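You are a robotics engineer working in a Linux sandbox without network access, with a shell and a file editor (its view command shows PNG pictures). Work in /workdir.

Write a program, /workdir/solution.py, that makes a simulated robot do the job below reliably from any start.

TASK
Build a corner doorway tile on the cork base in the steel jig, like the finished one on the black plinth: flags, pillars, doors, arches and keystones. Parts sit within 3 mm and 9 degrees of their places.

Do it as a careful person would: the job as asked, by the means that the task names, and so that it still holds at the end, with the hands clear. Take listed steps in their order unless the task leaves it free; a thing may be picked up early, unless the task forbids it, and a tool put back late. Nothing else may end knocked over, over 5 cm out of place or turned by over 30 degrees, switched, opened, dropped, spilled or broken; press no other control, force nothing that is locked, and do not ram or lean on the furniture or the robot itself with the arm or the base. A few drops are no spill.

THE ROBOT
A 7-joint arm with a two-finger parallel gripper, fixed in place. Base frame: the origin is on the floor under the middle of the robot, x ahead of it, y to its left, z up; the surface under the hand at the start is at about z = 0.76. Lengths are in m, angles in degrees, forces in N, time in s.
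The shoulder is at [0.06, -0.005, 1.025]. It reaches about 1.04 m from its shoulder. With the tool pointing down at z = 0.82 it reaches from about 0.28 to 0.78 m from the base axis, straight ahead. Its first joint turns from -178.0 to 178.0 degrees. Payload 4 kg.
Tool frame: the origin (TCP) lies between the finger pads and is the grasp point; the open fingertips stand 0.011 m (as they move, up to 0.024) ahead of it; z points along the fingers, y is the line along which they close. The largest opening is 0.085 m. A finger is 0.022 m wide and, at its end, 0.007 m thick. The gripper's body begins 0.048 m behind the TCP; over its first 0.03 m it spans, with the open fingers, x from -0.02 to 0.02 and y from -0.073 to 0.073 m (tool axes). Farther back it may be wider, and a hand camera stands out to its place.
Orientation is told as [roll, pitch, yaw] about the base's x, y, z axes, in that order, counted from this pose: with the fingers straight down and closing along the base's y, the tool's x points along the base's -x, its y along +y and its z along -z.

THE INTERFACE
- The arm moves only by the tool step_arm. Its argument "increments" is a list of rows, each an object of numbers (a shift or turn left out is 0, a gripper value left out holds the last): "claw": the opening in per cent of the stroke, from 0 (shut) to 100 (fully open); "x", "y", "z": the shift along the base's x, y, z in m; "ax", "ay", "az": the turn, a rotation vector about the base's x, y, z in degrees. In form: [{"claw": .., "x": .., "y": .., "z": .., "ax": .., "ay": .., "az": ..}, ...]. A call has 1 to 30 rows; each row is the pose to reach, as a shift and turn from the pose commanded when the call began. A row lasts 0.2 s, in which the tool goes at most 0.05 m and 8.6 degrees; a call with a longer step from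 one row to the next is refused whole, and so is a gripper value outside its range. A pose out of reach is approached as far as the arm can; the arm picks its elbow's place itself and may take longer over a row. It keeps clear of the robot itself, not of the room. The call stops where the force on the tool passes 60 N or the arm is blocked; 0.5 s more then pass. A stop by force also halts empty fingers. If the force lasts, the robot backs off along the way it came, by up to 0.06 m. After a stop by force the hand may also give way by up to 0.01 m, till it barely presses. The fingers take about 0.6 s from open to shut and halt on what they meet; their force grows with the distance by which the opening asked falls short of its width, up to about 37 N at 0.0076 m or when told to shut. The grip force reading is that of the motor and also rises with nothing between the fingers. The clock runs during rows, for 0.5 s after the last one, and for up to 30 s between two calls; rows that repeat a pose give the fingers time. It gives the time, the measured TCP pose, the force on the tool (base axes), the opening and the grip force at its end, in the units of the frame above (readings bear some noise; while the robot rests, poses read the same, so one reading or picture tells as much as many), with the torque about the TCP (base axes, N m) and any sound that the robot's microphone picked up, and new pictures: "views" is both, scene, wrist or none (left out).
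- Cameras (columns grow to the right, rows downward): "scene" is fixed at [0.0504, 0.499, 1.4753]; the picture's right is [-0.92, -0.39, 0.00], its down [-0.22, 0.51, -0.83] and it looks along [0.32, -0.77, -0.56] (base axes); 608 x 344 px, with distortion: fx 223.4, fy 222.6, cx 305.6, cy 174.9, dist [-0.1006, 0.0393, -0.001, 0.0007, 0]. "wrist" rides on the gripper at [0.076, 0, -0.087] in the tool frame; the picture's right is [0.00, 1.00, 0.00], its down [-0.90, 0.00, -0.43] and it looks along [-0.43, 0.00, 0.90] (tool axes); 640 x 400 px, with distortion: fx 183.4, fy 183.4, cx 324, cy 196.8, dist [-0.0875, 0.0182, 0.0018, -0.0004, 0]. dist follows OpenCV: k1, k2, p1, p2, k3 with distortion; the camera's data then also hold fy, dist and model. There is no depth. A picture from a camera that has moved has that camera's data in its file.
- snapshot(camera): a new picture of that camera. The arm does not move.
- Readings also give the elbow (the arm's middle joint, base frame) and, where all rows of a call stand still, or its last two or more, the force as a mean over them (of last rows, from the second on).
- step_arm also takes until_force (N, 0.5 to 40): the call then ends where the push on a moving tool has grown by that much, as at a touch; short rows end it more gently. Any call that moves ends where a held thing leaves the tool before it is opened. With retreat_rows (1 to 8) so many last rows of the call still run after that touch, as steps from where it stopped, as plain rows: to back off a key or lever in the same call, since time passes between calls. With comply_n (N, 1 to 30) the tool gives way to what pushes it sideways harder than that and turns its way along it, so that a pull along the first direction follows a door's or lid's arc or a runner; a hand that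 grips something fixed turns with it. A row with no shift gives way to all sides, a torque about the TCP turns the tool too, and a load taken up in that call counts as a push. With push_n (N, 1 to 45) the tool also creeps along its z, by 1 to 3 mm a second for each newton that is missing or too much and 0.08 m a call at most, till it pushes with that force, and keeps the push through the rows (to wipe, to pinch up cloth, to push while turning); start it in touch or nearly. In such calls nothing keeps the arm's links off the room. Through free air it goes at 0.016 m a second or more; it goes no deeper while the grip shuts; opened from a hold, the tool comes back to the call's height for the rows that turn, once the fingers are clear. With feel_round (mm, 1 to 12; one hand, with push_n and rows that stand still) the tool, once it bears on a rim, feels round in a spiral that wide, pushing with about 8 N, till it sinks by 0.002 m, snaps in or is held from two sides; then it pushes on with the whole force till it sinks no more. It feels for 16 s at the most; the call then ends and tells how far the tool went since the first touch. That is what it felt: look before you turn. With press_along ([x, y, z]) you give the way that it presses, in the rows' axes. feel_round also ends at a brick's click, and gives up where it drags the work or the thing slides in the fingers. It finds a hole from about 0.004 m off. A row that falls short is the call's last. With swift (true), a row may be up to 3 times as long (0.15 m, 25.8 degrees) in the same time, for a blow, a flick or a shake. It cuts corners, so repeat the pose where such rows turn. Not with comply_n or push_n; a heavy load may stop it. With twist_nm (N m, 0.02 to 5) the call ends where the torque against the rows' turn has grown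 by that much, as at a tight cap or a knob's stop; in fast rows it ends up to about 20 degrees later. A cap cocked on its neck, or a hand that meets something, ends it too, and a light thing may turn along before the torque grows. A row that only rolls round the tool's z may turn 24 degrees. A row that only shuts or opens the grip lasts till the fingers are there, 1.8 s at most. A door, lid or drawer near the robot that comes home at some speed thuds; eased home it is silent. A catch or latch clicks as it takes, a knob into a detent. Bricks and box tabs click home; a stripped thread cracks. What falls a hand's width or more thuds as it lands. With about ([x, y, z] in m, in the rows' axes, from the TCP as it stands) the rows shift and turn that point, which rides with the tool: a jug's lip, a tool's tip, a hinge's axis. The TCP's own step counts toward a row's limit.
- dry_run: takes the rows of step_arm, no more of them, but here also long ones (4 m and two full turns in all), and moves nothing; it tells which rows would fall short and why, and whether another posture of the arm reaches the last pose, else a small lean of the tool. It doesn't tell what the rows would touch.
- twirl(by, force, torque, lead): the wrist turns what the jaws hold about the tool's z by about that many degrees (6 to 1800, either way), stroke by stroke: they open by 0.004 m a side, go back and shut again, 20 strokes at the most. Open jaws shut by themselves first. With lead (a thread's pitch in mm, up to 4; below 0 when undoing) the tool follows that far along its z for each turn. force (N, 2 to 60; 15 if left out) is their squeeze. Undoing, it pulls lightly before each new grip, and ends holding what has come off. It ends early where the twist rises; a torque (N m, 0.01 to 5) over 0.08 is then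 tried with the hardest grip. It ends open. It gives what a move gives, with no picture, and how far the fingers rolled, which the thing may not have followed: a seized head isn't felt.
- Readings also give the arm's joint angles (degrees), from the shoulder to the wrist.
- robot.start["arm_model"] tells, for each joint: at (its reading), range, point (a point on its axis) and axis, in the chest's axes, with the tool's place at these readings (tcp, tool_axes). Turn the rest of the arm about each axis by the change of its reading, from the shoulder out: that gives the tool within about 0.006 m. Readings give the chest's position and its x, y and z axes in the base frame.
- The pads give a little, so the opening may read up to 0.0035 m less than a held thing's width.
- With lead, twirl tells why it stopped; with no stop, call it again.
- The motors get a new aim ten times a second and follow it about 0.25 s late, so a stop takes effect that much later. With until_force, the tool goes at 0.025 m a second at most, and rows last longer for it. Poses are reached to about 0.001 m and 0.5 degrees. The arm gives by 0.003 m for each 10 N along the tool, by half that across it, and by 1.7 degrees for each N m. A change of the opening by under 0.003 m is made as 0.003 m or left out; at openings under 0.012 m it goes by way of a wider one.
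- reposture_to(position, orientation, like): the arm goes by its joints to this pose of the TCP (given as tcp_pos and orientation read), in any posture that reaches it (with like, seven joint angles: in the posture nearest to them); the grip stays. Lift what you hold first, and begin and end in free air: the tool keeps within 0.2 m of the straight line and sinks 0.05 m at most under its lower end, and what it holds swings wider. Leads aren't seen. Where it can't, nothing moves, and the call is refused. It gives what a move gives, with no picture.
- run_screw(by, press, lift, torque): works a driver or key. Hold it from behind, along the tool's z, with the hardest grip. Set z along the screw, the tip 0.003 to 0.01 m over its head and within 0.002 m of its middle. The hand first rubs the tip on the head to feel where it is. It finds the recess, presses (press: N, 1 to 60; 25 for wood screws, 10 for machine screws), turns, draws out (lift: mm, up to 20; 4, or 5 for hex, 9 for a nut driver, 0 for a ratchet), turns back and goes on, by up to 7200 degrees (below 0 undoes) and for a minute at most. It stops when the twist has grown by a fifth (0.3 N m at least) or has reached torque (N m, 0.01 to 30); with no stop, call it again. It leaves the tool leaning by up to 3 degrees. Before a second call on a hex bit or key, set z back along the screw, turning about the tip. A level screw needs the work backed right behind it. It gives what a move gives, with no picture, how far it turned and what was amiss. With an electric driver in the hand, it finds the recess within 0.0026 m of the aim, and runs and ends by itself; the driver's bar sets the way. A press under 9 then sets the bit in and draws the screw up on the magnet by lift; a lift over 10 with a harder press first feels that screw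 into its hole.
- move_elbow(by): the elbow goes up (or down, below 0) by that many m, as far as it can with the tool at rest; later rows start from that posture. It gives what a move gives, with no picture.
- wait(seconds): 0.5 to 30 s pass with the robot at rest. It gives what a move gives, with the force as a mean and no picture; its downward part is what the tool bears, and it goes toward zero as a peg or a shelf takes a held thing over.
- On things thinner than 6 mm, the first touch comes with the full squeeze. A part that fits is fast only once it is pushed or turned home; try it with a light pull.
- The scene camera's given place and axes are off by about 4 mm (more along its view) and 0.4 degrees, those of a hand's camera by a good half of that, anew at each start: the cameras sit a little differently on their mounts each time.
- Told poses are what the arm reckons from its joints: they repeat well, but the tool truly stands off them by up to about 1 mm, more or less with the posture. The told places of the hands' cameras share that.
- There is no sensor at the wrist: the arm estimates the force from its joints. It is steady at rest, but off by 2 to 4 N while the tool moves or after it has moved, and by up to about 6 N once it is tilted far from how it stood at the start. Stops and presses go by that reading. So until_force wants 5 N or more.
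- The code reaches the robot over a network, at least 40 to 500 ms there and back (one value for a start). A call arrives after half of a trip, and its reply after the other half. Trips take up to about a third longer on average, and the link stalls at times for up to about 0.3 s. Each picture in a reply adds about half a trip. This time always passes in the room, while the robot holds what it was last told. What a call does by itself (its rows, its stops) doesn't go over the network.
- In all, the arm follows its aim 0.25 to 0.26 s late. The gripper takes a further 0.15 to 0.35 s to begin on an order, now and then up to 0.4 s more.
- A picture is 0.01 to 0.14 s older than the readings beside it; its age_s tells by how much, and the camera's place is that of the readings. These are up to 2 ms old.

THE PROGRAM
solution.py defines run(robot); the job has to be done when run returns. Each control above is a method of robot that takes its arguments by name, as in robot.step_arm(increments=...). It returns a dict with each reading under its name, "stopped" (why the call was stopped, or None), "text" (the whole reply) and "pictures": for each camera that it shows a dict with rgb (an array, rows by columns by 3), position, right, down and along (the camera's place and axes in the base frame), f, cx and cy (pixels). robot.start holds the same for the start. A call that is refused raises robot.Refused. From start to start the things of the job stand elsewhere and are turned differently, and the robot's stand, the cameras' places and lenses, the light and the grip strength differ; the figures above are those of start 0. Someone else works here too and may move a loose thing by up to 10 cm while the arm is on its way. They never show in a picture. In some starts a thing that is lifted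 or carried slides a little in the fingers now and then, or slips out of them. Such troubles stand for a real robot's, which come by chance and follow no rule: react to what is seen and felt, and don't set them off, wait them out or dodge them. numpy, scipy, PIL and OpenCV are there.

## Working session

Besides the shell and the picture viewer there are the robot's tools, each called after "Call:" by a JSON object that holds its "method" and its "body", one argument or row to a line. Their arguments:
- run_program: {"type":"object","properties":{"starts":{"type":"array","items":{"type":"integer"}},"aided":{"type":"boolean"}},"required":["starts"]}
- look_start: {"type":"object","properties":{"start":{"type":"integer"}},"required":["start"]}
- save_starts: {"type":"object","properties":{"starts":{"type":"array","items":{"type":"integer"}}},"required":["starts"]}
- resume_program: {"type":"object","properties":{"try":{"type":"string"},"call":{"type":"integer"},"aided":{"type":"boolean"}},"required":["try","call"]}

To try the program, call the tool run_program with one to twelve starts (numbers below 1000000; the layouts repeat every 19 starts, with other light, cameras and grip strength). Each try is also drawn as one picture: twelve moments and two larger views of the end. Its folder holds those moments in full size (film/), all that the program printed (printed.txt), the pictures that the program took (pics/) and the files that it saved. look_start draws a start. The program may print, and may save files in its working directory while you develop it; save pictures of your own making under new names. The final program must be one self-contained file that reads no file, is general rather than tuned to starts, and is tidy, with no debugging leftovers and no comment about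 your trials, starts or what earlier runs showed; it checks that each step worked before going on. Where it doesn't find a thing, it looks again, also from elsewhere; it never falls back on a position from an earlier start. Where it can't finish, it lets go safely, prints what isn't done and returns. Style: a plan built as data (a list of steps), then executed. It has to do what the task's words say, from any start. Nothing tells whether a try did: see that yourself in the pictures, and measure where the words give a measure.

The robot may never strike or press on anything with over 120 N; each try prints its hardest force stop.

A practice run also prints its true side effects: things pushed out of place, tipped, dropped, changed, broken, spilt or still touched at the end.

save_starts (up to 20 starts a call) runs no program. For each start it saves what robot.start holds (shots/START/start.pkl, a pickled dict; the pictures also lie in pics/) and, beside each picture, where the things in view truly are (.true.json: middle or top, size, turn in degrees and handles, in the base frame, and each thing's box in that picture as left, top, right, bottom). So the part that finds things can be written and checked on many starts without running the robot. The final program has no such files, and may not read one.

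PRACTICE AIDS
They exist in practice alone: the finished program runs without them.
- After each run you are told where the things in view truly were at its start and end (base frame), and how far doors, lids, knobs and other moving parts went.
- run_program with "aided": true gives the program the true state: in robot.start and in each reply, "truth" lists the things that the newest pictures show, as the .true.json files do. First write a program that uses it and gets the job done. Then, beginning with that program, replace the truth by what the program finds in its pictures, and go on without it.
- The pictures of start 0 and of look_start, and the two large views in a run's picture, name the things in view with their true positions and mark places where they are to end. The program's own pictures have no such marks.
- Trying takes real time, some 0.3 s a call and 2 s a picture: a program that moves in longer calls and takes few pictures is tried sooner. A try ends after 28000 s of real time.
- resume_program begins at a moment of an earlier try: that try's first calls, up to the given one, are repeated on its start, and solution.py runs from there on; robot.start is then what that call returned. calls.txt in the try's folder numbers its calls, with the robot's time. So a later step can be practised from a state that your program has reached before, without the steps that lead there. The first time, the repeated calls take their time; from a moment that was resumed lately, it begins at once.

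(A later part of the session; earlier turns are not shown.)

```bash
cd /workdir && cat src/e_arm.py src/f_grasps.py src/g_bench.py
```

```text
# ---------------------------------------------------------------- the arm

DOWN = np.diag([-1.0, 1.0, -1.0])
UPPER_ARM, FOREARM, WRIST = 420.8, 314.3, 309.5


class Surprise(Exception):
    """Things are not as they were believed to be."""


class Stuck(Exception):
    """There is no way to go on."""


def facing(yaw):
    """Fingers down, the camera's side towards a heading."""
    return rz(yaw + 180) @ DOWN


def posture(pose):
    """The joint angles for a tool pose with the elbow straight up."""
    w = pose.p - WRIST * pose.R[:, 2] - SHOULDER
    q4 = math.acos(np.clip((w @ w - UPPER_ARM ** 2 - FOREARM ** 2) / (2 * UPPER_ARM * FOREARM), -1, 1))
    q2 = math.atan2(math.hypot(w[0], w[1]), w[2]) - math.atan2(FOREARM * math.sin(q4), UPPER_ARM + FOREARM * math.cos(q4))
    q1, q2, q4 = heading(w), math.degrees(q2), math.degrees(q4)
    m = ry(-q2 - q4) @ rz(-q1) @ pose.R @ rz(180)
    return np.array([q1, q2, 0, q4, -heading(m[:, 2]), math.degrees(math.acos(np.clip(m[2, 2], -1, 1))), -heading([-m[2, 0], m[2, 1]])])


def blend(start, goal, share, place):
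    """A pose at a place, turned part of the way from start to goal without passing the last joint's stop."""
    lean = turn_between(np.eye(3), aligning(start.R[:, 2], goal.R[:, 2]))
    pose = Pose(place, turn(share * lean) @ start.R)
    roll = (1 - share) * posture(start)[6] + share * posture(goal)[6]
    return Pose(place, pose.R @ rz(posture(pose)[6] - roll))


def strain(*poses):
    """How awkward poses are for the arm; infinite if one is out of reach."""
    total = 0.0
    for q in map(posture, poses):
        if not (14 < q[3] < 138 and abs(q[4]) < 95 and 22 < q[5] < 112 and abs(q[6]) < 166):
            return math.inf
        total += (max(0, 45 - q[3]) / 30) ** 2 + (max(0, 45 - q[5]) / 20) ** 2 + (q[4] / 100) ** 4 + (q[6] / 160) ** 4
    return total / len(poses)


def within_reach(pose):
    """The pose, brought nearer or farther if it has to be."""
    outward = unit((pose.p - SHOULDER) * FLAT)
    nearby = (pose.shifted(shift * outward) for shift in sorted(range(-400, 300, 10), key=abs))
    return next((other for other in nearby if strain(other) < math.inf), pose)


def between(start, goal, pace):
    """Poses along the straight line to goal."""
    for count in itertools.count(max(1, math.ceil(length(goal.p - start.p) / pace))):
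        poses = [blend(start, goal, s, start.p + (goal.p - start.p) * s) for s in np.linspace(0, 1, count + 1)]
        if all(length(turn_between(a.R, b.R)) <= 8 for a, b in zip(poses, poses[1:])) or count > 80:
            return poses[1:]


class Arm:
    def __init__(self, robot):
        self.robot, self.camera = robot, Camera()
        told = told_pose(robot.start['pictures']['wrist']) @ Camera.mount.inverse()
        self.reading_offset = told.p - 1000 * np.array(robot.start['tcp_pos'])
        self.note(robot.start)

    def note(self, reply):
        R = Rotation.from_euler('xyz', reply['orientation'], degrees=True).as_matrix() @ DOWN
        self.pose = Pose(1000 * np.array(reply['tcp_pos']) + self.reading_offset, R)
        self.opening, self.joints = 1000 * reply['grip_width'], reply['joint angles']
        return reply['stopped']

    def move(self, *stops, pace=40, opening=None, guard=None):
        """Go through poses. With a guard, stop where the push has grown by that force, and tell if it did."""
        way = [self.pose]
        for stop in stops:
            way += between(way[-1], stop, pace)
        for first in range(1, len(way), 30):
            leg = way[first:first + 30]
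            changes = [np.r_[(pose.p - self.pose.p) / 1000, turn_between(self.pose.R, pose.R)] for pose in leg]
            rows = [dict(zip(('x', 'y', 'z', 'ax', 'ay', 'az'), change.tolist())) for change in changes]
            if opening is not None:
                rows[0]['claw'] = min(100.0, opening / 0.85)
            stopped = self.note(self.robot.step_arm(increments=rows, **({'until_force': guard} if guard else {})))
            if stopped and guard and 'force' in stopped:
                return True
            if stopped or length(leg[-1].p - self.pose.p) > 15 or length(turn_between(self.pose.R, leg[-1].R)) > 6:
                raise Surprise(stopped or 'the arm fell short')
        return False

    def settle(self, pose):
        for _ in range(4):
            self.move(pose, pace=20)
            if length((pose.p - self.pose.p)[:2]) < 0.4:
                break

    def rise(self, by):
        self.move(self.pose.shifted(by * UP), pace=20)

    def feel_in(self, width):
        self.note(self.robot.step_arm(increments=[{}, {}], push_n=8, feel_round=width, press_along=[0, 0, -1]))
        self.rise(2)

    def grip(self, opening):
        self.note(self.robot.step_arm(increments=[{'claw': min(100.0, opening / 0.85)}]))

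    def reposture(self, pose):
        angles = Rotation.from_matrix(pose.R @ DOWN).as_euler('xyz', degrees=True)
        self.note(self.robot.reposture_to(position=(pose.p / 1000).tolist(), orientation=angles.tolist(), like=posture(pose).tolist()))

    def look(self):
        picture = Picture(self.robot.snapshot(camera='wrist')['pictures']['wrist'], self.camera, self.opening)
        self.pose = picture.tool
        return picture

    def over(self, point, yaw, height):
        """The pose that holds the camera over a point with the TCP at a height."""
        return within_reach(Pose(at_height(point - facing(yaw) @ self.camera.mount.p, height), facing(yaw)))


# ---------------------------------------------------------------- grasps and ways

class Grasp(namedtuple('Grasp', 'tool width slack')):
    """The tool's pose in a part's frame, the part's width there, and the room left beside each pad."""

    @property
    def opening(self):
        return min(84.0, self.width + 2 * self.slack)


@functools.lru_cache(maxsize=None)
def hand_points(opening):
    return np.vstack([box_points(spans, 3 if spans[2][1] > -15 else 8) for spans in hand_boxes(opening)])


def way_in(tool):
    """The steepest way down on which the open jaws pass either side of a part."""
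    return unit(tool.R[2, 1] * tool.R[:, 1] - UP)


class Terrain:
    """The heights that the hand has to stay above."""

    def __init__(self, chart, bodies, margin, leeway=0):
        self.chart = chart
        self.heights = ndimage.maximum_filter(chart.heights(bodies, leeway), 1 + 2 * round(margin / chart.CELL))

    def gap(self, points):
        return (points[:, 2] - self.heights[self.chart.cells(points)]).min()

    def admits(self, tool, grasp):
        points = np.vstack([tool.apply(hand_points(round(opening))) for opening in (grasp.width, grasp.opening)])
        return all(self.gap(points - back * way_in(tool)) > 0.5 for back in (0, 10, 20, 35))

    def route(self, start, goal, radius):
        """A track that keeps over bare table and away from its edge."""
        chart, every = self.chart, 4
        heights = self.heights - TABLE
        lift = np.maximum(*(ndimage.maximum_filter(heights, round(2 * reach / chart.CELL))[::every, ::every] - free
                            for reach, free in ((radius, 0), (60, 50))))
        places = chart.places(*np.indices(heights.shape)[:, ::every, ::every])
        edge = chart.CELL * ndimage.distance_transform_edt(chart.table)[::every, ::every]
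        out = np.linalg.norm((places - SHOULDER)[..., :2], axis=-1)
        toll = 1 + 3 * (lift > 0) + lift / 8 + np.maximum(0, 90 - edge) / 10 + np.maximum(0, np.abs(out - 500) - 160) / 8
        here, there = (tuple(index // every for index in chart.cells(point)) for point in (start, goal))
        steps = list(itertools.product((-1, 0, 1), repeat=2))
        cost = np.full(toll.shape, np.inf)
        cost[there] = 0
        for _ in range(2 * len(toll)):
            padded = np.pad(cost, 1, constant_values=np.inf)
            options = [np.roll(padded, (-a, -b), (0, 1))[1:-1, 1:-1] + toll * math.hypot(a, b) for a, b in steps]
            cost = np.min(options, axis=0)
        track = [start]
        while here != there:
            a, b = min((step for step in steps if any(step)), key=lambda step: options[steps.index(step)][here])
            here = (here[0] + a, here[1] + b)
            track.append(places[here])
        track = ndimage.gaussian_filter1d(np.array(track), 1.5, axis=0, mode='nearest')
        return np.vstack([start, track[2:-2], goal])

    def passage(self, start, goal, track, points, margin):
        """Poses 5 mm apart along a track, each high enough for the points that ride with the tool."""
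        run = np.r_[0, np.cumsum(np.linalg.norm(np.diff(track[:, :2], axis=0), axis=1) + 1e-6)]
        swing = max(abs(posture(start)[6] - posture(goal)[6]), length(turn_between(start.R, goal.R)))
        shares = np.linspace(0, 1, 2 + int(max(run[-1] / 5, swing / 2.2)))
        xs, ys = (np.interp(shares * run[-1], run, track[:, k]) for k in (0, 1))
        zs = start.p[2] + (goal.p[2] - start.p[2]) * shares
        poses = [blend(start, goal, share, place) for share, place in zip(shares, np.c_[xs, ys, zs])]
        needed = zs + [margin - self.gap(pose.apply(points)) for pose in poses]
        apart = np.abs(np.subtract.outer(*[np.arange(len(poses))] * 2))
        lifts = np.maximum((needed - 6 * np.maximum(apart - 3, 0)).max(1) - zs, 0)
        return [pose.shifted(lift * UP) for pose, lift in zip(poses, lifts)]


def width_along(shape, axis):
    return float(np.ptp(shape.corners @ axis))


def alike(part):
    """The part, and the part turned about if it is then the same."""
    return [part, part.at(part.pose @ Pose(np.zeros(3), rz(180)))][:2 if part.kind in ('door', 'keystone') else 1]


def seating_grasp(part, step, seat, middle, terrain, slack, failed):
    """The best way to take an upright part so that it can go straight to its seat."""
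    options = []
    for body, yaw, half_turn in itertools.product(alike(part), step.hand_yaws, (0, 180)):
        R = facing(yaw + half_turn)
        width = width_along(part.shape, R[:, 1])
        grasp = Grasp(Pose(np.array(step.fingertips) + tip_ahead(width) * UP, R), width, slack)
        take, put = body.pose @ grasp.tool, seat.pose @ grasp.tool
        cost = (strain(take, take.shifted(50 * UP)) + strain(put, Pose(at_height(put.p, TABLE + 165), put.R))
                + abs(posture(take)[6] - posture(put)[6]) / 600 - put.R[:, 0] @ (middle - put.p) / 100)
        if cost < math.inf and is_new(take, failed) and terrain.admits(take, grasp):
            options.append((cost + 5 * (not terrain.admits(put.shifted(30 * UP), grasp)), body, grasp))
    return min(options, key=lambda option: option[0])[1:] if options else None


def is_new(tool, failed):
    return all(length(tool.p - other.p) > 5 or length(turn_between(tool.R, other.R)) > 15 for other in failed)


@functools.lru_cache(maxsize=None)
def grip_patch(kind, index):
    """Points midway between the jaws, one for each square millimetre on which both bear."""
    shape, axis = SHAPES[kind], np.eye(3)[index]
    along = shape.skin @ axis
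    near, far = (shape.skin[side] * (1 - axis) for side in (along < along.min() + 0.6, along > along.max() - 0.6))
    return near[cKDTree(far).query(near)[0] < 0.8] + axis * shape.centre


@functools.lru_cache(maxsize=32)
def turning_grasps(kind, top, slack):
    """Ways to take a part that lies with a direction on top: like grasps with a side to come up, cheapest first."""
    shape, below, options = SHAPES[kind], -np.array(top), []
    for index, closing in enumerate(np.eye(3)):
        if abs(below @ closing) > 0.7:
            continue
        width, patch = width_along(shape, closing), grip_patch(kind, index)
        down = unit(below - closing * (below @ closing))
        across = np.cross(closing, down)
        for lean, sign in itertools.product(np.radians(range(-60, 61, 10)), (1, -1)):
            z = down * math.cos(lean) + across * math.sin(lean)
            R = np.column_stack([np.cross(sign * closing, z), sign * closing, z])
            floor = ((shape.corners - shape.centre) @ down).max() - 11 * abs(math.sin(lean))
            tips = np.array([shape.centre + aside * across + (floor - above) * down
                             for aside in range(-36, 37, 3) for above in (1.2, 2.5, 4, 6, 8, 11, 15, 20, 26, 33, 41, 50)])
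            x, depth = (np.subtract.outer(tips @ axis, patch @ axis) for axis in (R[:, 0], z))
            bears = (np.abs(x) < 11) & (depth > 0.5) & (depth < 30)
            area = bears.sum(1) + 1e-3
            lever = np.linalg.norm(bears @ patch / area[:, None] - shape.balance, axis=1)
            fine = (area > 8) & (tips @ z - (shape.corners @ z).min() < 48)
            places = tips - tip_ahead(width) * z
            for up in shape.rests:
                slants = np.array([angle_between(z, below), angle_between(z, -up)])
                room = places @ up + (hand_points(round(width)) @ (R.T @ up)).min() - (shape.corners @ up).min()
                cost = 5 * quarters(up) + 6 / np.sqrt(area) + lever / 40 + ((slants / 75) ** 2).sum() + 0.3 / np.maximum(room, 0.1)
                usable = [k for k in np.argsort(cost) if fine[k] and room[k] > 1]
                if usable and slants.max() < 73:
                    options.append((cost[usable[0]], [Grasp(Pose(places[k], R), width, slack) for k in usable[:40]], up))
    return [option[1:] for option in sorted(options, key=lambda option: option[0])]


def quarters(up):
    """How many quarter turns a part with this side up is from upright."""
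    return round(angle_between(up, UP) / 90)


def ways_to_take(part, terrain, slack, failed, most_strain=2):
    """The turning grasps that the arm can make where a part lies, each with its side to come up."""
    for grasps, up in turning_grasps(part.kind, tuple(part.pose.R[2].round(4)), slack):
        tools = [part.pose @ grasp.tool for grasp in grasps]
        if strain(tools[0], tools[0].shifted(60 * UP)) < most_strain:
            fitting = (grasp for grasp, tool in zip(grasps, tools) if is_new(tool, failed) and terrain.admits(tool, grasp))
            yield from ((grasp, up) for grasp in itertools.islice(fitting, 1))


# ---------------------------------------------------------------- the plan, and what is known of the bench

# place and yaw: the seat, in the jig's frame. hand_yaws and fingertips: the grasp, in the part's frame.
# drop: how far above its seat the part may be let go (the last flag's neighbours stop the fingers).
Step = namedtuple('Step', 'name kind place yaw hand_yaws fingertips drop')
PLAN = [
    Step('inner flag', 'plain flag', (19, -19, 12), 0, (0, 90), (0, 0, 1.8), 1.8),
    Step('first jamb flag', 'holed flag', (19, 19, 12), -90, (0,), (-8, 0, 1.8), 1.8),
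    Step('second jamb flag', 'holed flag', (-19, -19, 12), 90, (90,), (0, 8, 1.8), 1.8),
    Step('corner flag', 'holed flag', (-19, 19, 12), 0, (0,), (-8, 0, 4), 6.5),
    Step('corner pillar', 'pillar', (-28.5, 28.5, 21), 0, (0, 90), (0, 0, 45), 1.8),
    Step('first jamb', 'jamb', (28.5, 28.5, 21), 0, (0,), (0, 0, 22), 1.8),
    Step('second jamb', 'jamb', (-28.5, -28.5, 21), -90, (0,), (0, 0, 22), 1.8),
    Step('first door', 'door', (0, 28.5, 21), 0, (0,), (0, 0, 36), 1.8),
    Step('second door', 'door', (-28.5, 0, 21), -90, (0,), (0, 0, 36), 1.8),
    Step('first arch', 'arch', (8, 28.5, 69), 0, (0,), (8, 0, 8), 1.8),
    Step('second arch', 'arch', (-28.5, -8, 69), -90, (0,), (8, 0, 8), 1.8),
    Step('first keystone', 'keystone', (0, 28.5, 85), 0, (0,), (0, 0, 4), 1.8),
    Step('second keystone', 'keystone', (-28.5, 0, 85), -90, (0,), (0, 0, 4), 1.8),
]
FLAGS = ('plain flag', 'holed flag')
PRESS_POINTS = {'plain flag': (0, 0), 'holed flag': (6, -6), 'arch': (17, 0)}


def is_sure(found, discount=0.0):
    return found.quality > {'door': 0.45, 'keystone': 0.66}.get(found.body.kind, 0.6) - discount


def is_steady(body):
    return any(angle_between(body.pose.R[2], up) < 0.1 for up in body.shape.rests)


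def find_jig(picture):
    """The jig, up to quarter turns, anywhere in a picture from above."""
    guesses = [lying('jig', rz(yaw), picture.pose.p) for yaw in range(0, 90, 10)]
    guess, _ = match(guesses, shifts_within(480, 4), [picture], [], 4.0)[0]
    return refine(guess, [picture], [], ON_TABLE, (6, 5, 4, 3, 2, 2, 1), 2.0)


class Bench:
    def __init__(self, jig):
        self.jig, self.loose, self.built, self.chart = jig, [], [], None

    def seat(self, step):
        return Body(step.kind, self.jig.pose @ level_pose(*step.place, step.yaw))

    def assembly(self, but=None):
        return [self.jig] + [self.seat(step) for step in self.built if step != but]

    def bodies(self, but=None):
        return self.assembly(but) + [body for body in self.loose if body is not but]

    def replace(self, body, *by):
        self.loose = [other for other in self.loose if other is not body] + list(by)

    def missing(self):
        wanted = Counter(step.kind for step in PLAN if step not in self.built)
        lacking = list(wanted - Counter(body.kind for body in self.loose))
        return lacking + ['holder'] * ('door' in lacking and not self.holders())

    def holders(self):
        return [body for body in self.loose if body.kind == 'holder']

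    def refit_jig(self, views, held=(), freedom=LEVEL):
        crops = [Crop(view, self.jig.centre + 20 * UP, 100, 0.8, self.loose + list(held)) for view in views]
        found = fit(self.assembly(), crops, freedom, (2, 1, 0.5, 0, 0))
        if found.quality < 0.45:
            raise Surprise('the jig is not where it was')
        self.jig = found.body

    def misplacement(self, step, views):
        """The part as it is seen at a seat, and how far it is off in mm and in degrees."""
        seat = self.seat(step)
        found = refine(seat, views, self.bodies(but=step), ANY_WAY, (1.5, 1, 1, 0.5, 0, 0))
        return found, length(found.body.centre - seat.centre), length(turn_between(seat.pose.R, found.body.pose.R))

    def reconsider(self, body, views):
        """Fit a loose body anew, against those poses and parts that look most like it."""
        others = self.bodies(but=body)
        found = refine(body, views, others, ON_TABLE if is_steady(body) else ANY_WAY)
        if views and is_steady(body) and body.kind in FLAGS + ('pillar', 'jamb') and found.quality > 0:
            R, kinds = found.body.pose.R, FLAGS if body.kind in FLAGS else [body.kind]
            turns = [rz(yaw) @ flip for yaw in (0, 90, 180, 270) for flip in (np.eye(3), ry(180))]
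            rivals = [lying(kind, R @ change, found.body.centre) for kind in kinds for change in turns]
            rivals = [rival for rival in rivals if is_steady(rival)]
            found = max(found, identify(rivals, shifts_within(1, 1), views, others, ON_TABLE, 3), key=merit)
        return found

    def is_seen(self, body, picture):
        """False if the picture is clearly better explained without the body."""
        if picture.shows(body.corners) < 0.9:
            return True
        others = [other for other in self.bodies() if length(other.centre - body.centre) > 0.01]
        without, within = Crop(picture, body.centre, body.shape.radius + 8, 1.2, others).costs([body])
        return within < 1.1 * without + 20

    def review(self, pictures):
        """Keep only what new pictures bear out."""
        for body in list(self.loose):
            found = self.reconsider(body, nearest_views(pictures, body.centre))
            self.replace(body, *([found.body] if is_sure(found, 0.1) else []))
        self.review_seats(pictures)

    def review_seats(self, pictures):
        for step in PLAN:
            if step not in self.built and any(other.kind != step.kind and other not in self.built for other in PLAN[:PLAN.index(step)]):
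                break
            found, off, askew = self.misplacement(step, nearest_views(pictures, self.seat(step).centre))
            if step in self.built and (found.quality < 0 or (found.quality > 0.5 and (off > 4 or askew > 12))):
                self.built.remove(step)
            elif step not in self.built and step.kind in self.missing() and is_sure(found, 0.15) and off < 2.2 and askew < 6:
                self.built.append(step)

    def admit(self, finds):
        """Take the finds that are sure and still wanted, the best first."""
        for found in sorted(finds, key=lambda found: -found.quality):
            if is_sure(found) and found.body.kind in self.missing() and self.is_free(found.body.centre):
                self.loose.append(found.body)

    def is_free(self, place):
        return all(length((body.centre - place)[:2]) > 14 for body in self.loose)

    def upright_at(self, place, reach, fits, pictures):
        """The best fit of a missing thing that stands about a place, of those whose size fits."""
        guesses = [guess for kind in self.missing() if kind != 'door' and fits(plan_size(kind)) for guess in resting(kind, place, [UP])]
        return self.best_of(guesses, shifts_within(reach, 2), pictures)

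    def best_of(self, guesses, shifts, pictures, freedom=ON_TABLE):
        views = nearest_views(pictures, guesses[0].centre) if guesses else []
        return [identify(guesses, shifts, views, self.bodies(), freedom)] if views else []

    def find_doors(self, pictures):
        for holder, side in itertools.product(self.holders(), (-21, 21)):
            door = Body('door', holder.pose @ level_pose(0, side, 5, 0))
            if 'door' in self.missing() and self.is_free(door.centre):
                self.admit(self.best_of([door], np.outer(np.arange(-9, 10), holder.pose.R[:, 0]), pictures))

    def take_stock(self, pictures):
        """Find the parts as they are laid out, first those that stand alone; give back the finds that are in doubt."""
        self.chart.carve(pictures, self.bodies())
        finds = [found for blob in self.chart.blobs() if length(blob.centre - self.jig.centre) < 520
                 for found in self.upright_at(blob.centre, 14, lambda size: np.all(np.abs(blob.size - size - 10) < 20), pictures)]
        self.admit(finds)
        self.find_doors(pictures)
        self.chart.carve(pictures, self.bodies())
        for blob in self.chart.blobs():
            for place in tiles(blob.places, 32):
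                if blob.size[1] < 170 and length(place - self.jig.centre) < 450:
                    finds += self.upright_at(place, 22, lambda size: np.all(size < blob.size + 10), pictures)
        self.admit(finds)
        self.find_doors(pictures)
        return [found.body for found in sorted(finds, key=lambda found: -found.quality) if is_sure(found, 0.25)]

    def lying_at(self, place, pictures):
        """The best fit of a missing thing that rests on the table about a place, whichever side is up."""
        guesses = [guess for kind in self.missing() for guess in resting(kind, place, SHAPES[kind].rests)]
        return self.best_of(guesses, shifts_within(24, 2), pictures)

    def tumbled_at(self, place, pictures):
        """The best fits of missing parts that lie on or against something about a place."""
        shifts = shifts_within(21, 3, range(-15, 16, 3))
        return [found for kind in self.missing() if kind != 'holder' for found in self.best_of(tumbled(kind, place), shifts, pictures, ANY_WAY)]
```

```bash
cd /workdir && cat src/h_job.py; head -c 600 src/y_patterns.py; tail -n 15 src/y_patterns.py | cut -c1-200; wc -c src/y_patterns.py
```

```text
# ---------------------------------------------------------------- doing the job

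# (turn of the hand, TCP offset along and across, TCP height above the table) for the views of the jig
CALIBRATION_VIEWS = [(45, -10, 0, 140), (135, -10, 0, 140), (90, -76, 60, 190), (-90, -76, 60, 190),
                     (-135, -10, 0, 140), (-45, -10, 0, 140), (0, -76, 0, 140)]
# (camera's place in the jig's frame, TCP height above the table) for the views of the bench
SURVEY_VIEWS = ([(x, -100, 165) for x in range(-270, 381, 130)] + [(x, 90, 165) for x in range(380, -271, -130)]
                + [(-190, 0, 260), (60, 0, 260), (310, 0, 260)])
# (straight to the seat?, room beside each pad, room round the hand, leeway on the height of unknown things), best first
WAYS_TO_CHOOSE = [(True, 7, 4, 12), (True, 4, 2, 24), (False, 7, 4, 12), (False, 4, 2, 24), (True, 2.5, 0, 36), (False, 2.5, 0, 36)]


class Job:
    def __init__(self, robot):
        self.arm, self.bench, self.frame = Arm(robot), None, None
        self.held = self.grasp = self.imprint = None
        self.failed, self.stocked = [], False

    # ---- looking

    def locate_jig(self):
        arm, first = self.arm, heading(self.arm.pose.p - SHOULDER)
        for swing in (0, -40, 40, -80, 80):
            bearing = np.clip(first + swing, -160, 160)
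            arm.reposture(Pose(at_height(SHOULDER + rz(bearing) @ X * 450, TABLE + 290), facing(bearing)))
            found = find_jig(arm.look())
            if found.quality > 0.3:
                arm.move(arm.over(found.body.centre, heading(found.body.centre - SHOULDER), TABLE + 220))
                picture = arm.look()
                found = find_jig(picture)
                if found.quality > 0.5:
                    return found.body, picture
        raise Stuck('the jig is not in sight')

    def measure_jig(self):
        """Find the jig, calibrate the camera on it, and tell by the pegs which way it faces."""
        jig, picture = self.locate_jig()
        pictures, bearing = [picture], heading(jig.centre - SHOULDER)
        for roll, along, across, height in CALIBRATION_VIEWS:
            pose = Pose(at_height(jig.centre + rz(bearing + roll) @ [along, across, 0], TABLE + height), facing(bearing + roll))
            self.arm.move(within_reach(pose))
            pictures.append(self.arm.look())
        jig = calibrate(self.arm.camera, jig, pictures)
        turned = [jig.at(jig.pose @ level_pose(0, 0, 0, yaw)) for yaw in (0, 90, 180, 270)]
        jig = max((refine(body, pictures, [], ON_TABLE, (), 1.0) for body in turned), key=merit).body
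        return calibrate(self.arm.camera, jig, pictures), pictures

    def look_from(self, point, bearing, distance, height):
        eye, wrist = point + distance * rz(bearing) @ X, posture(self.arm.pose)[6]
        poses = [Pose(at_height(eye - facing(yaw) @ self.arm.camera.mount.p, height), facing(yaw)) for yaw in bearing + np.arange(-90, 91, 45)]
        self.glide(within_reach(min(poses, key=lambda pose: min(strain(pose), 5 + abs(posture(pose)[6]) / 50) + abs(posture(pose)[6] - wrist) / 200)), 85)
        return self.arm.look()

    def look_round(self, point):
        outward = heading(point - SHOULDER)
        return [self.look_from(point, outward + bearing, 65, point[2] + 80) for bearing in (-135, -45, 45, 135)]

    def rise_to_overview(self):
        pose = self.arm.over(self.frame.p, heading(self.frame.R[:, 1]), TABLE + 220)
        self.glide(pose, 85)
        if abs(self.arm.joints[2]) > 20:
            self.arm.reposture(self.arm.pose)

    def sweep(self):
        self.rise_to_overview()
        pictures = []
        for x, y, height in SURVEY_VIEWS:
            self.arm.move(self.arm.over(self.frame.apply(np.array([x, y, 0])), heading(self.frame.R[:, 1]), TABLE + height))
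            pictures.append(self.arm.look())
        return pictures

    def survey(self):
        """Look the whole bench over, and find every part that is not yet in its place."""
        pictures = []
        if self.bench is None:
            jig, pictures = self.measure_jig()
            self.bench, self.frame = Bench(jig), jig.pose
        bench, sweep = self.bench, self.sweep()
        pictures += sweep
        if bench.chart is None:
            bench.chart = Chart(self.frame.p, pictures)
        else:
            self.relocate_jig(pictures)
            bench.review(pictures)
        if self.stocked:
            self.find_strays(pictures)
        else:
            self.find_stock(pictures)
            bench.chart.first_views, bench.chart.first_known = sweep, bench.bodies()
        bench.chart.carve(pictures, bench.bodies())

    def find_stock(self, pictures):
        bench = self.bench
        for body in bench.take_stock(pictures)[:20]:
            if body.kind in bench.missing() and bench.is_free(body.centre):
                close = self.look_round(body.centre)
                bench.admit(bench.upright_at(body.centre, 16, lambda size: True, close))
                bench.find_doors(close)
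        self.stocked = not bench.missing()

    def find_strays(self, pictures):
        """Look for missing parts wherever something new shows, on the table first and then on the jig."""
        bench = self.bench
        bench.find_doors(pictures)
        if not bench.missing():
            return
        places = bench.chart.suspects(pictures, bench.bodies())
        bench.chart.carve(pictures, bench.bodies())
        for place in places + [bench.jig.centre + 10 * UP]:
            if bench.missing() and bench.is_free(place):
                finds = [found for found in bench.lying_at(place, pictures) if is_sure(found, -0.1)]
                if not finds:
                    close = self.look_round(place)
                    finds = bench.lying_at(place, close) + bench.tumbled_at(place, close)
                bench.admit(found for found in finds if not bench.chart.is_old(found))
                bench.find_doors(pictures)

    def relocate_jig(self, pictures):
        bench = self.bench
        bench.jig = lying('jig', bench.jig.pose.R, bench.jig.centre)
        try:
            bench.refit_jig(nearest_views(pictures, bench.jig.centre), freedom=ON_TABLE)
        except Surprise:
            guesses = [lying('jig', rz(yaw) @ bench.jig.pose.R, bench.jig.centre) for yaw in range(-40, 41, 8)]
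            guess, _ = match(guesses, shifts_within(120, 4), nearest_views(pictures, bench.jig.centre), [], 4.0)[0]
            bench.jig = refine(guess, nearest_views(pictures, guess.centre), [], ON_TABLE, (5, 4, 3, 2), 2.0).body
            bench.refit_jig(nearest_views(pictures, guess.centre), freedom=ON_TABLE)

    # ---- moving

    def glide(self, goal, opening):
        """Take the empty hand to a pose, or as low over it as is safe."""
        start = self.arm.pose
        if self.bench.chart is None:
            return self.arm.move(goal, opening=opening)
        terrain = Terrain(self.bench.chart, self.bench.bodies(), 6)
        points = np.vstack([hand_points(round(width)) for width in (opening, self.arm.opening)])
        way = terrain.passage(start, goal, np.array([start.p, goal.p]), points, 12)
        way = [within_reach(pose) for pose in way]
        if length(way[0].p - start.p) > 1:
            self.arm.move(way[0], pace=20)
        self.arm.move(*way[3:-1:3], way[-1], opening=opening)

    def carry(self, goal, margin=12):
        """Bring what is held over a pose of the tool, low over the table and round what stands on it."""
        start, terrain = self.arm.pose, Terrain(self.bench.chart, self.bench.bodies(), 4)
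        points = np.vstack([hand_points(round(self.grasp.width)), self.held.pose.apply(self.held.shape.skin[::5])])
        radius = max(np.linalg.norm((self.held.corners @ pose.R.T)[:, :2], axis=1).max() for pose in (start, goal)) + 8
        level = Pose(at_height(goal.p, min(goal.p[2], start.p[2])), goal.R)
        for track in (terrain.route(start.p, goal.p, radius), np.array([start.p, goal.p])):
            way = terrain.passage(Pose(at_height(start.p, level.p[2]), start.R), level, track, points, margin)
            if strain(*way) < math.inf:
                break
        self.arm.move(*way[:-1:3], way[-1], pace=20)
        self.check_grip()

    # ---- handling parts

    def check_grip(self):
        if abs(self.arm.opening - self.grasp.width) > 3.2:
            raise Surprise(f'the {self.held.kind} is not in the fingers as it should be')

    def take(self, part, grasp):
        arm, bench = self.arm, self.bench
        tool = part.pose @ grasp.tool
        inward = way_in(tool)
        above = part.corners[:, 2].max() + 12 - tool.apply(hand_points(round(grasp.opening)))[:, 2].min()
        ready = tool.shifted(above / inward[2] * inward)
        overhead = ready.shifted((part.centre - (ready @ arm.camera.mount).p) * FLAT + 10 * UP)
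        aside = 60 * unit(tool.R[:, 1] * FLAT)
        pictures = []
        self.failed.append(tool)
        for pose in map(within_reach, (overhead.shifted(aside), overhead.shifted(-aside), ready)):
            if strain(pose) < math.inf:
                self.glide(pose, grasp.opening)
                pictures.append(arm.look())
        found = bench.reconsider(part, pictures)
        if not is_sure(found, 0.15):
            raise Surprise(f'the {part.kind} is not where it was')
        bench.replace(part, found.body)
        if found.body.kind != part.kind or length(found.body.centre - part.centre) > 4 or length(turn_between(part.pose.R, found.body.pose.R)) > 8:
            self.failed.pop()
            return False
        part, tool = found.body, found.body.pose @ grasp.tool
        arm.settle(tool.shifted((above - 6) / inward[2] * inward))
        if arm.move(tool, pace=5, guard=7):
            if length(arm.pose.p - tool.p) > 2.5:
                raise Surprise(f'the fingers met something at the {part.kind}')
            arm.rise(0.7)
        arm.grip(0)
        hold = arm.pose.inverse() @ part.pose
        R = aligning(hold.R @ grasp.tool.R[:, 1], Y) @ hold.R
        self.grasp, self.held = grasp, part.at(Pose(hold.apply(part.shape.centre) * [1, 0, 1] - R @ part.shape.centre, R))
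        try:
            self.check_grip()
        except Surprise:
            self.release()
            raise
        self.imprint = Imprint(arm.look(), self.in_hand())
        self.failed.pop()
        bench.replace(part)
        return True

    def in_hand(self):
        return self.held.at(self.arm.pose @ self.held.pose)

    def measure_hold(self, picture):
        """See how the part sits between the pads, where it can slide and pivot."""
        self.check_grip()
        part, (x, y, z), others = self.in_hand(), self.arm.pose.R.T, self.bench.bodies()
        pivot = self.arm.pose.p + z * (tip_ahead(self.grasp.width) - (3 if part.kind in FLAGS else 10))
        patterned = part.kind not in ('door', 'keystone')
        moved, likeness = self.imprint.follow(picture, part, pivot) if patterned else (part, 0.0)
        if likeness < 0.7:
            freedom = np.array([np.r_[z, 0, 0, 0], np.r_[np.cross(y, part.centre - pivot), y]]).T
            guesses = [part.at(part.pose.twisted(np.r_[0, 0, 0, angle * y], pivot)) for angle in np.radians(range(-32, 33, 4))]
            still = refine(part, [picture], others, freedom, (), 0.5)
            found = max(refine(part, [picture], others, freedom, (2, 1.5, 1, 0.5, 0, 0), 0.5),
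                        identify(guesses, np.outer(np.arange(-6, 24), z), [picture], others, freedom, 3), key=merit)
            moved = found.body if found.quality > still.quality + 0.12 else part
            if patterned:
                followed, likeness = self.imprint.follow(picture, moved, pivot)
                moved = followed if likeness > 0.55 else moved
        self.held = part.at(self.arm.pose.inverse() @ moved.pose)

    def release(self):
        arm, part = self.arm, self.in_hand()
        arm.grip(min(self.grasp.opening, max(self.grasp.width, arm.opening) + 8))
        self.held = None
        depth = part.corners[:, 2].max() - arm.pose.apply(hand_points(round(arm.opening)))[:, 2].min()
        arm.move(arm.pose.shifted(-way_in(arm.pose) * (max(depth, 0) + 12)), pace=10)

    def insert(self, step):
        """Lower the held part onto its seat, feeling it in where it catches; False if it has to be taken anew."""
        arm, bench = self.arm, self.bench
        self.carry(bench.seat(step).pose @ self.held.pose.inverse())
        for spiral in (1.5, 2.0, None):
            picture = arm.look()
            bench.refit_jig([picture], [self.in_hand()])
            self.measure_hold(picture)
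            part, seat = self.in_hand(), bench.seat(step)
            goal, off = seat.pose @ self.held.pose.inverse(), part.centre - seat.centre
            if off[2] < step.drop + 0.7 and length(off[:2]) < 2.5 and part.tilt < 8:
                self.release()
                return True
            if spiral is None or angle_between(goal.R[:, 2], -UP) > 8 or length(goal.p - (seat.pose @ self.grasp.tool).p) > 9:
                break
            if spiral > 1.5:
                arm.rise(5)
            arm.settle(goal.shifted((self.in_hand().centre - seat.centre)[2] * UP))
            arm.move(arm.pose.shifted((goal.p[2] - 2.5 - arm.pose.p[2]) * UP), pace=5, guard=6)
            self.check_grip()
            if arm.pose.p[2] - goal.p[2] > step.drop:
                arm.feel_in(spiral)
        arm.rise(10)
        return False

    def leads_on(self, part, step, terrain):
        """Whether a part that lay so could go to its seat, or be turned a quarter nearer to upright."""
        if part.tilt < 0.1:
            return bool(seating_grasp(part, step, self.bench.seat(step), self.bench.jig.centre, terrain, 7, []))
        nearer = itertools.takewhile(lambda way: quarters(way[1]) < quarters(part.pose.R[2]), ways_to_take(part, terrain, 7, []))
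        return any(angle_between(grasp.tool.R[:, 2], -up) < 63 for grasp, up in nearer)

    def free_spot(self, part, start, grasp, up, terrain, step):
        """Where to put a part down with a side up, from the tool's pose that holds it, so that it can be taken again."""
        chart, bench, hold = self.bench.chart, self.bench, part.pose.inverse() @ start
        room, edge = (chart.CELL * ndimage.distance_transform_edt(mask)[::15, ::15] for mask in (terrain.heights <= TABLE, chart.table))
        places = chart.places(*np.indices(chart.table.shape)[:, ::15, ::15])
        out, way = (np.linalg.norm((places - point)[..., :2], axis=-1) for point in (SHOULDER, part.centre))
        way = way + np.linalg.norm((places - bench.jig.centre)[..., :2], axis=-1)
        cost = way / 10 + np.maximum(0, 75 - room) + np.maximum(0, 100 - edge) + np.maximum(0, np.abs(out - 520) - 90)
        cost[(room < part.shape.radius + 8) | (edge < 50)] = np.inf
        for index in np.argsort(cost, axis=None)[:min(60, np.isfinite(cost).sum())]:
            targets = resting(part.kind, places.reshape(-1, 3)[index], [up], 20)
            tools = [target.pose @ hold for target in targets]
            costs = [strain(tool, tool.shifted(60 * UP)) + abs(posture(tool)[6] - posture(start)[6]) / 400 for tool in tools]
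            for k in np.argsort(costs)[:np.isfinite(costs).sum()]:
                if terrain.admits(tools[k].shifted(2 * UP), grasp) and (step is None or (
                        strain(*between(start.shifted(30 * UP), tools[k].shifted(30 * UP), 40)) < math.inf
                        and self.leads_on(targets[k], step, terrain))):
                    return targets[k]
        return None

    def set_down(self, target, blind=False):
        arm = self.arm
        self.carry(target.pose @ self.held.pose.inverse(), 40 if blind else 12)
        if not blind:
            self.measure_hold(arm.look())
        goal = target.pose @ self.held.pose.inverse()
        arm.move(Pose(at_height(goal.p, max(arm.pose.p[2], goal.p[2] + 8)), goal.R), pace=20)
        arm.move(goal.shifted(-(15 if blind else 2.5) * UP), pace=5, guard=5)
        self.check_grip()
        self.release()
        self.bench.loose.append(target)

    def put_aside(self, step=None):
        """Put the held part down on a clear spot, as nearly as can be the way up that it is."""
        part, terrain = self.in_hand(), Terrain(self.bench.chart, self.bench.bodies(), 4)
        for up in sorted(part.shape.rests, key=lambda up: -up @ part.pose.R[2])[:3]:
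            target = self.free_spot(part, self.arm.pose, self.grasp, up, terrain, step)
            if target is not None:
                return self.set_down(target, blind=step is None)
        self.arm.move(self.arm.pose.shifted((TABLE - part.corners[:, 2].min()) * UP), pace=5, guard=5)
        self.release()

    def let_go(self):
        """Free the hand and raise it."""
        if self.held is not None and self.arm.opening > 2.5:
            self.grasp = self.grasp._replace(width=self.arm.opening)
            self.put_aside()
        self.held = None
        self.arm.rise(max(1, TABLE + 130 - self.arm.pose.p[2]))

    def choose(self, step):
        """A part for a step, its grasp, and where it has to be put down first if it can't go straight in."""
        bench, seat = self.bench, self.bench.seat(step)
        parts = sorted((body for body in bench.loose if body.kind == step.kind), key=lambda body: length(body.centre - bench.jig.centre))
        if not parts:
            raise Surprise(f'no {step.kind} is in sight')
        for (straight_in, slack, margin, leeway), part in itertools.product(WAYS_TO_CHOOSE, parts):
            terrain, ground = (Terrain(bench.chart, bench.bodies(but=part), *room) for room in ((margin, leeway), (4, 0)))
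            if straight_in:
                direct = part.tilt < 0.1 and seating_grasp(part, step, seat, bench.jig.centre, terrain, slack, self.failed)
                if direct:
                    return part, *direct, None
                continue
            for grasp, up in ways_to_take(part, terrain, slack, self.failed, 14 / slack):
                target = self.free_spot(part, part.pose @ grasp.tool, grasp, up, ground, step)
                if target is not None:
                    return part, part, grasp, target
        if not self.failed:
            raise Stuck(f'the {step.kind} lies where the fingers cannot take it')
        self.failed.clear()
        return self.choose(step)

    def press(self, step):
        """Push a part that hangs above its seat home with the shut fingers."""
        seat = self.bench.seat(step)
        spot = seat.pose.apply(np.array([*PRESS_POINTS.get(step.kind, (0, 0)), seat.shape.high[2]]))
        tool = min((Pose(spot + tip_ahead(0) * UP, seat.pose.R @ facing(yaw)) for yaw in (0, 180)), key=strain)
        self.glide(tool.shifted(20 * UP), 0)
        self.arm.move(tool.shifted(-3 * UP), pace=5, guard=12)
        self.arm.rise(20)

    def confirm(self, step):
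        """See that the part sits in its place, and that nothing else has moved."""
        bench, seat = self.bench, self.bench.seat(step)
        bench.built.append(step)
        for presses_left in (2, 1, 0):
            views = [self.look_from(seat.centre, heading(bench.jig.pose.R[:, 0]) + bearing, 70, seat.centre[2] + 70) for bearing in (-90, 0)]
            bench.refit_jig(views)
            found, off, askew = bench.misplacement(step, views)
            rise = (found.body.centre - bench.seat(step).centre)[2]
            if not (presses_left and is_sure(found, 0.3) and off < 6 and rise > 1.3):
                break
            self.press(step)
        if not is_sure(found, 0.3) or off > 2.6 or askew > 8:
            bench.built.remove(step)
            raise Surprise(f'the {step.name} does not sit right')
        self.failed.clear()
        if not self.left_to_do():
            return self.inspect()
        self.rise_to_overview()
        picture = self.arm.look()
        if not all(bench.is_seen(body, picture) for body in bench.loose):
            raise Surprise('a loose part has moved')

    def inspect(self):
        """Look the finished tile over from all sides."""
        views = self.look_round(self.bench.jig.centre + 50 * UP)
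        self.bench.refit_jig(views)
        self.bench.review_seats(views)
        if self.left_to_do():
            raise Surprise('a part has left its place')

    def attempt(self, step):
        known, part, grasp, target = self.choose(step)
        self.bench.replace(known, part)
        if not self.take(part, grasp):
            return
        if target is not None:
            self.set_down(target)
        elif self.insert(step):
            self.confirm(step)
        else:
            self.put_aside(step)

    def left_to_do(self):
        return [step for step in PLAN if self.bench is None or step not in self.bench.built]

    def build(self):
        attempts, unsure = Counter(), True
        while self.left_to_do():
            step = self.left_to_do()[0]
            attempts[step] += 1
            if attempts[step] > 16:
                raise Stuck(f'the {step.name} failed again and again')
            try:
                if unsure:
                    self.let_go()
                    self.survey()
                    unsure = False
                else:
                    self.attempt(step)
            except (Surprise, self.arm.robot.Refused) as what:
                print(f'{step.name}: {what}')
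                unsure = True


def run(robot):
    job = Job(robot)
    try:
        job.build()
    except Stuck as why:
        print(f'Stopped: {why}.')
    for _ in range(3):
        try:
            job.let_go()
            break
        except (Surprise, robot.Refused) as what:
            print(f'Letting go: {what}')
    undone = [step.name for step in job.left_to_do()]
    print('Not done: ' + ', '.join(undone) if undone else 'The tile is built.')


# ---------------------------------------------------------------- the look of the parts
# The stones, joints and planks of each part: one palette index for each point of its skin, packed.

PATTERNED = ('plain flag', 'holed flag', 'pillar', 'jamb', 'door', 'arch')
PALETTE = np.float32([
    (0.37, 0.05), (0.54, 0.13), (0.54, 0.06), (0.60, 0.15), (0.66, 0.18), (0.67, 0.12), (0.74, 0.09), (0.82, 0.18),
    (0.88, 0.11), (1.04, 0.12), (1.22, 0.15), (1.39, 0.18), (1.55, 0.20), (1.71, 0.22), (1.77, 0.46), (1.89, 0.26),
    (2.10, 0.26), (2.46, 0.38), (0.73, 0.43), (1.10, 0.82), (1.28, 0.46), (1.3s>CZ)L}dB$hA_|(Z)Z~mE;p-24>@uOEK?Duy_NEaow?AMP|FKkaeA{%hF~@o)=CV80vkZafFq$)_`YNNOao+DAEk7ovmP9vgi)gdzYx!Is_L#ar2uiSc<NXh
KYn1XEdESPeJF}o^Ze`bbdJc8K#~G9)B#29>)jFB$^HF)AL@SBf?u?Ga+O?A^m@)aaqGFR=4N=U(_H>DjrckG@&}rOg-QQD@IRaPn<pB@&^RX<U(wzM>{24C
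ED1m37ccJ&IMDu6`<=O#NK4lp!?8xokDS*f=Xo;A;~NV=TVgm|aNMc^(4HLf&4>fEw6O7<K*x;mXN-lP4}zkxK|*{XN=!y=nn^W)ERsZy?<iCjLbNJW@d@Xj
_|ygSk{*i0Sm)_6*;--RF>JQWMYyF~Y78;6EKF!G1Lw0Xu&8R&tZf8b%q9W{8Nz?~yOJrwgn$uBu&4
"""


def paint_parts():
    colours = PALETTE[np.frombuffer(bz2.decompress(base64.b85decode(''.join(PATTERNS.split()))), np.uint8)]
    ends = np.cumsum([len(SHAPES[kind].skin) for kind in PATTERNED])
    for kind, own in zip(PATTERNED, np.split(colours, ends)):
        SHAPES[kind].paint(own)


paint_parts()
10846 src/y_patterns.py
```

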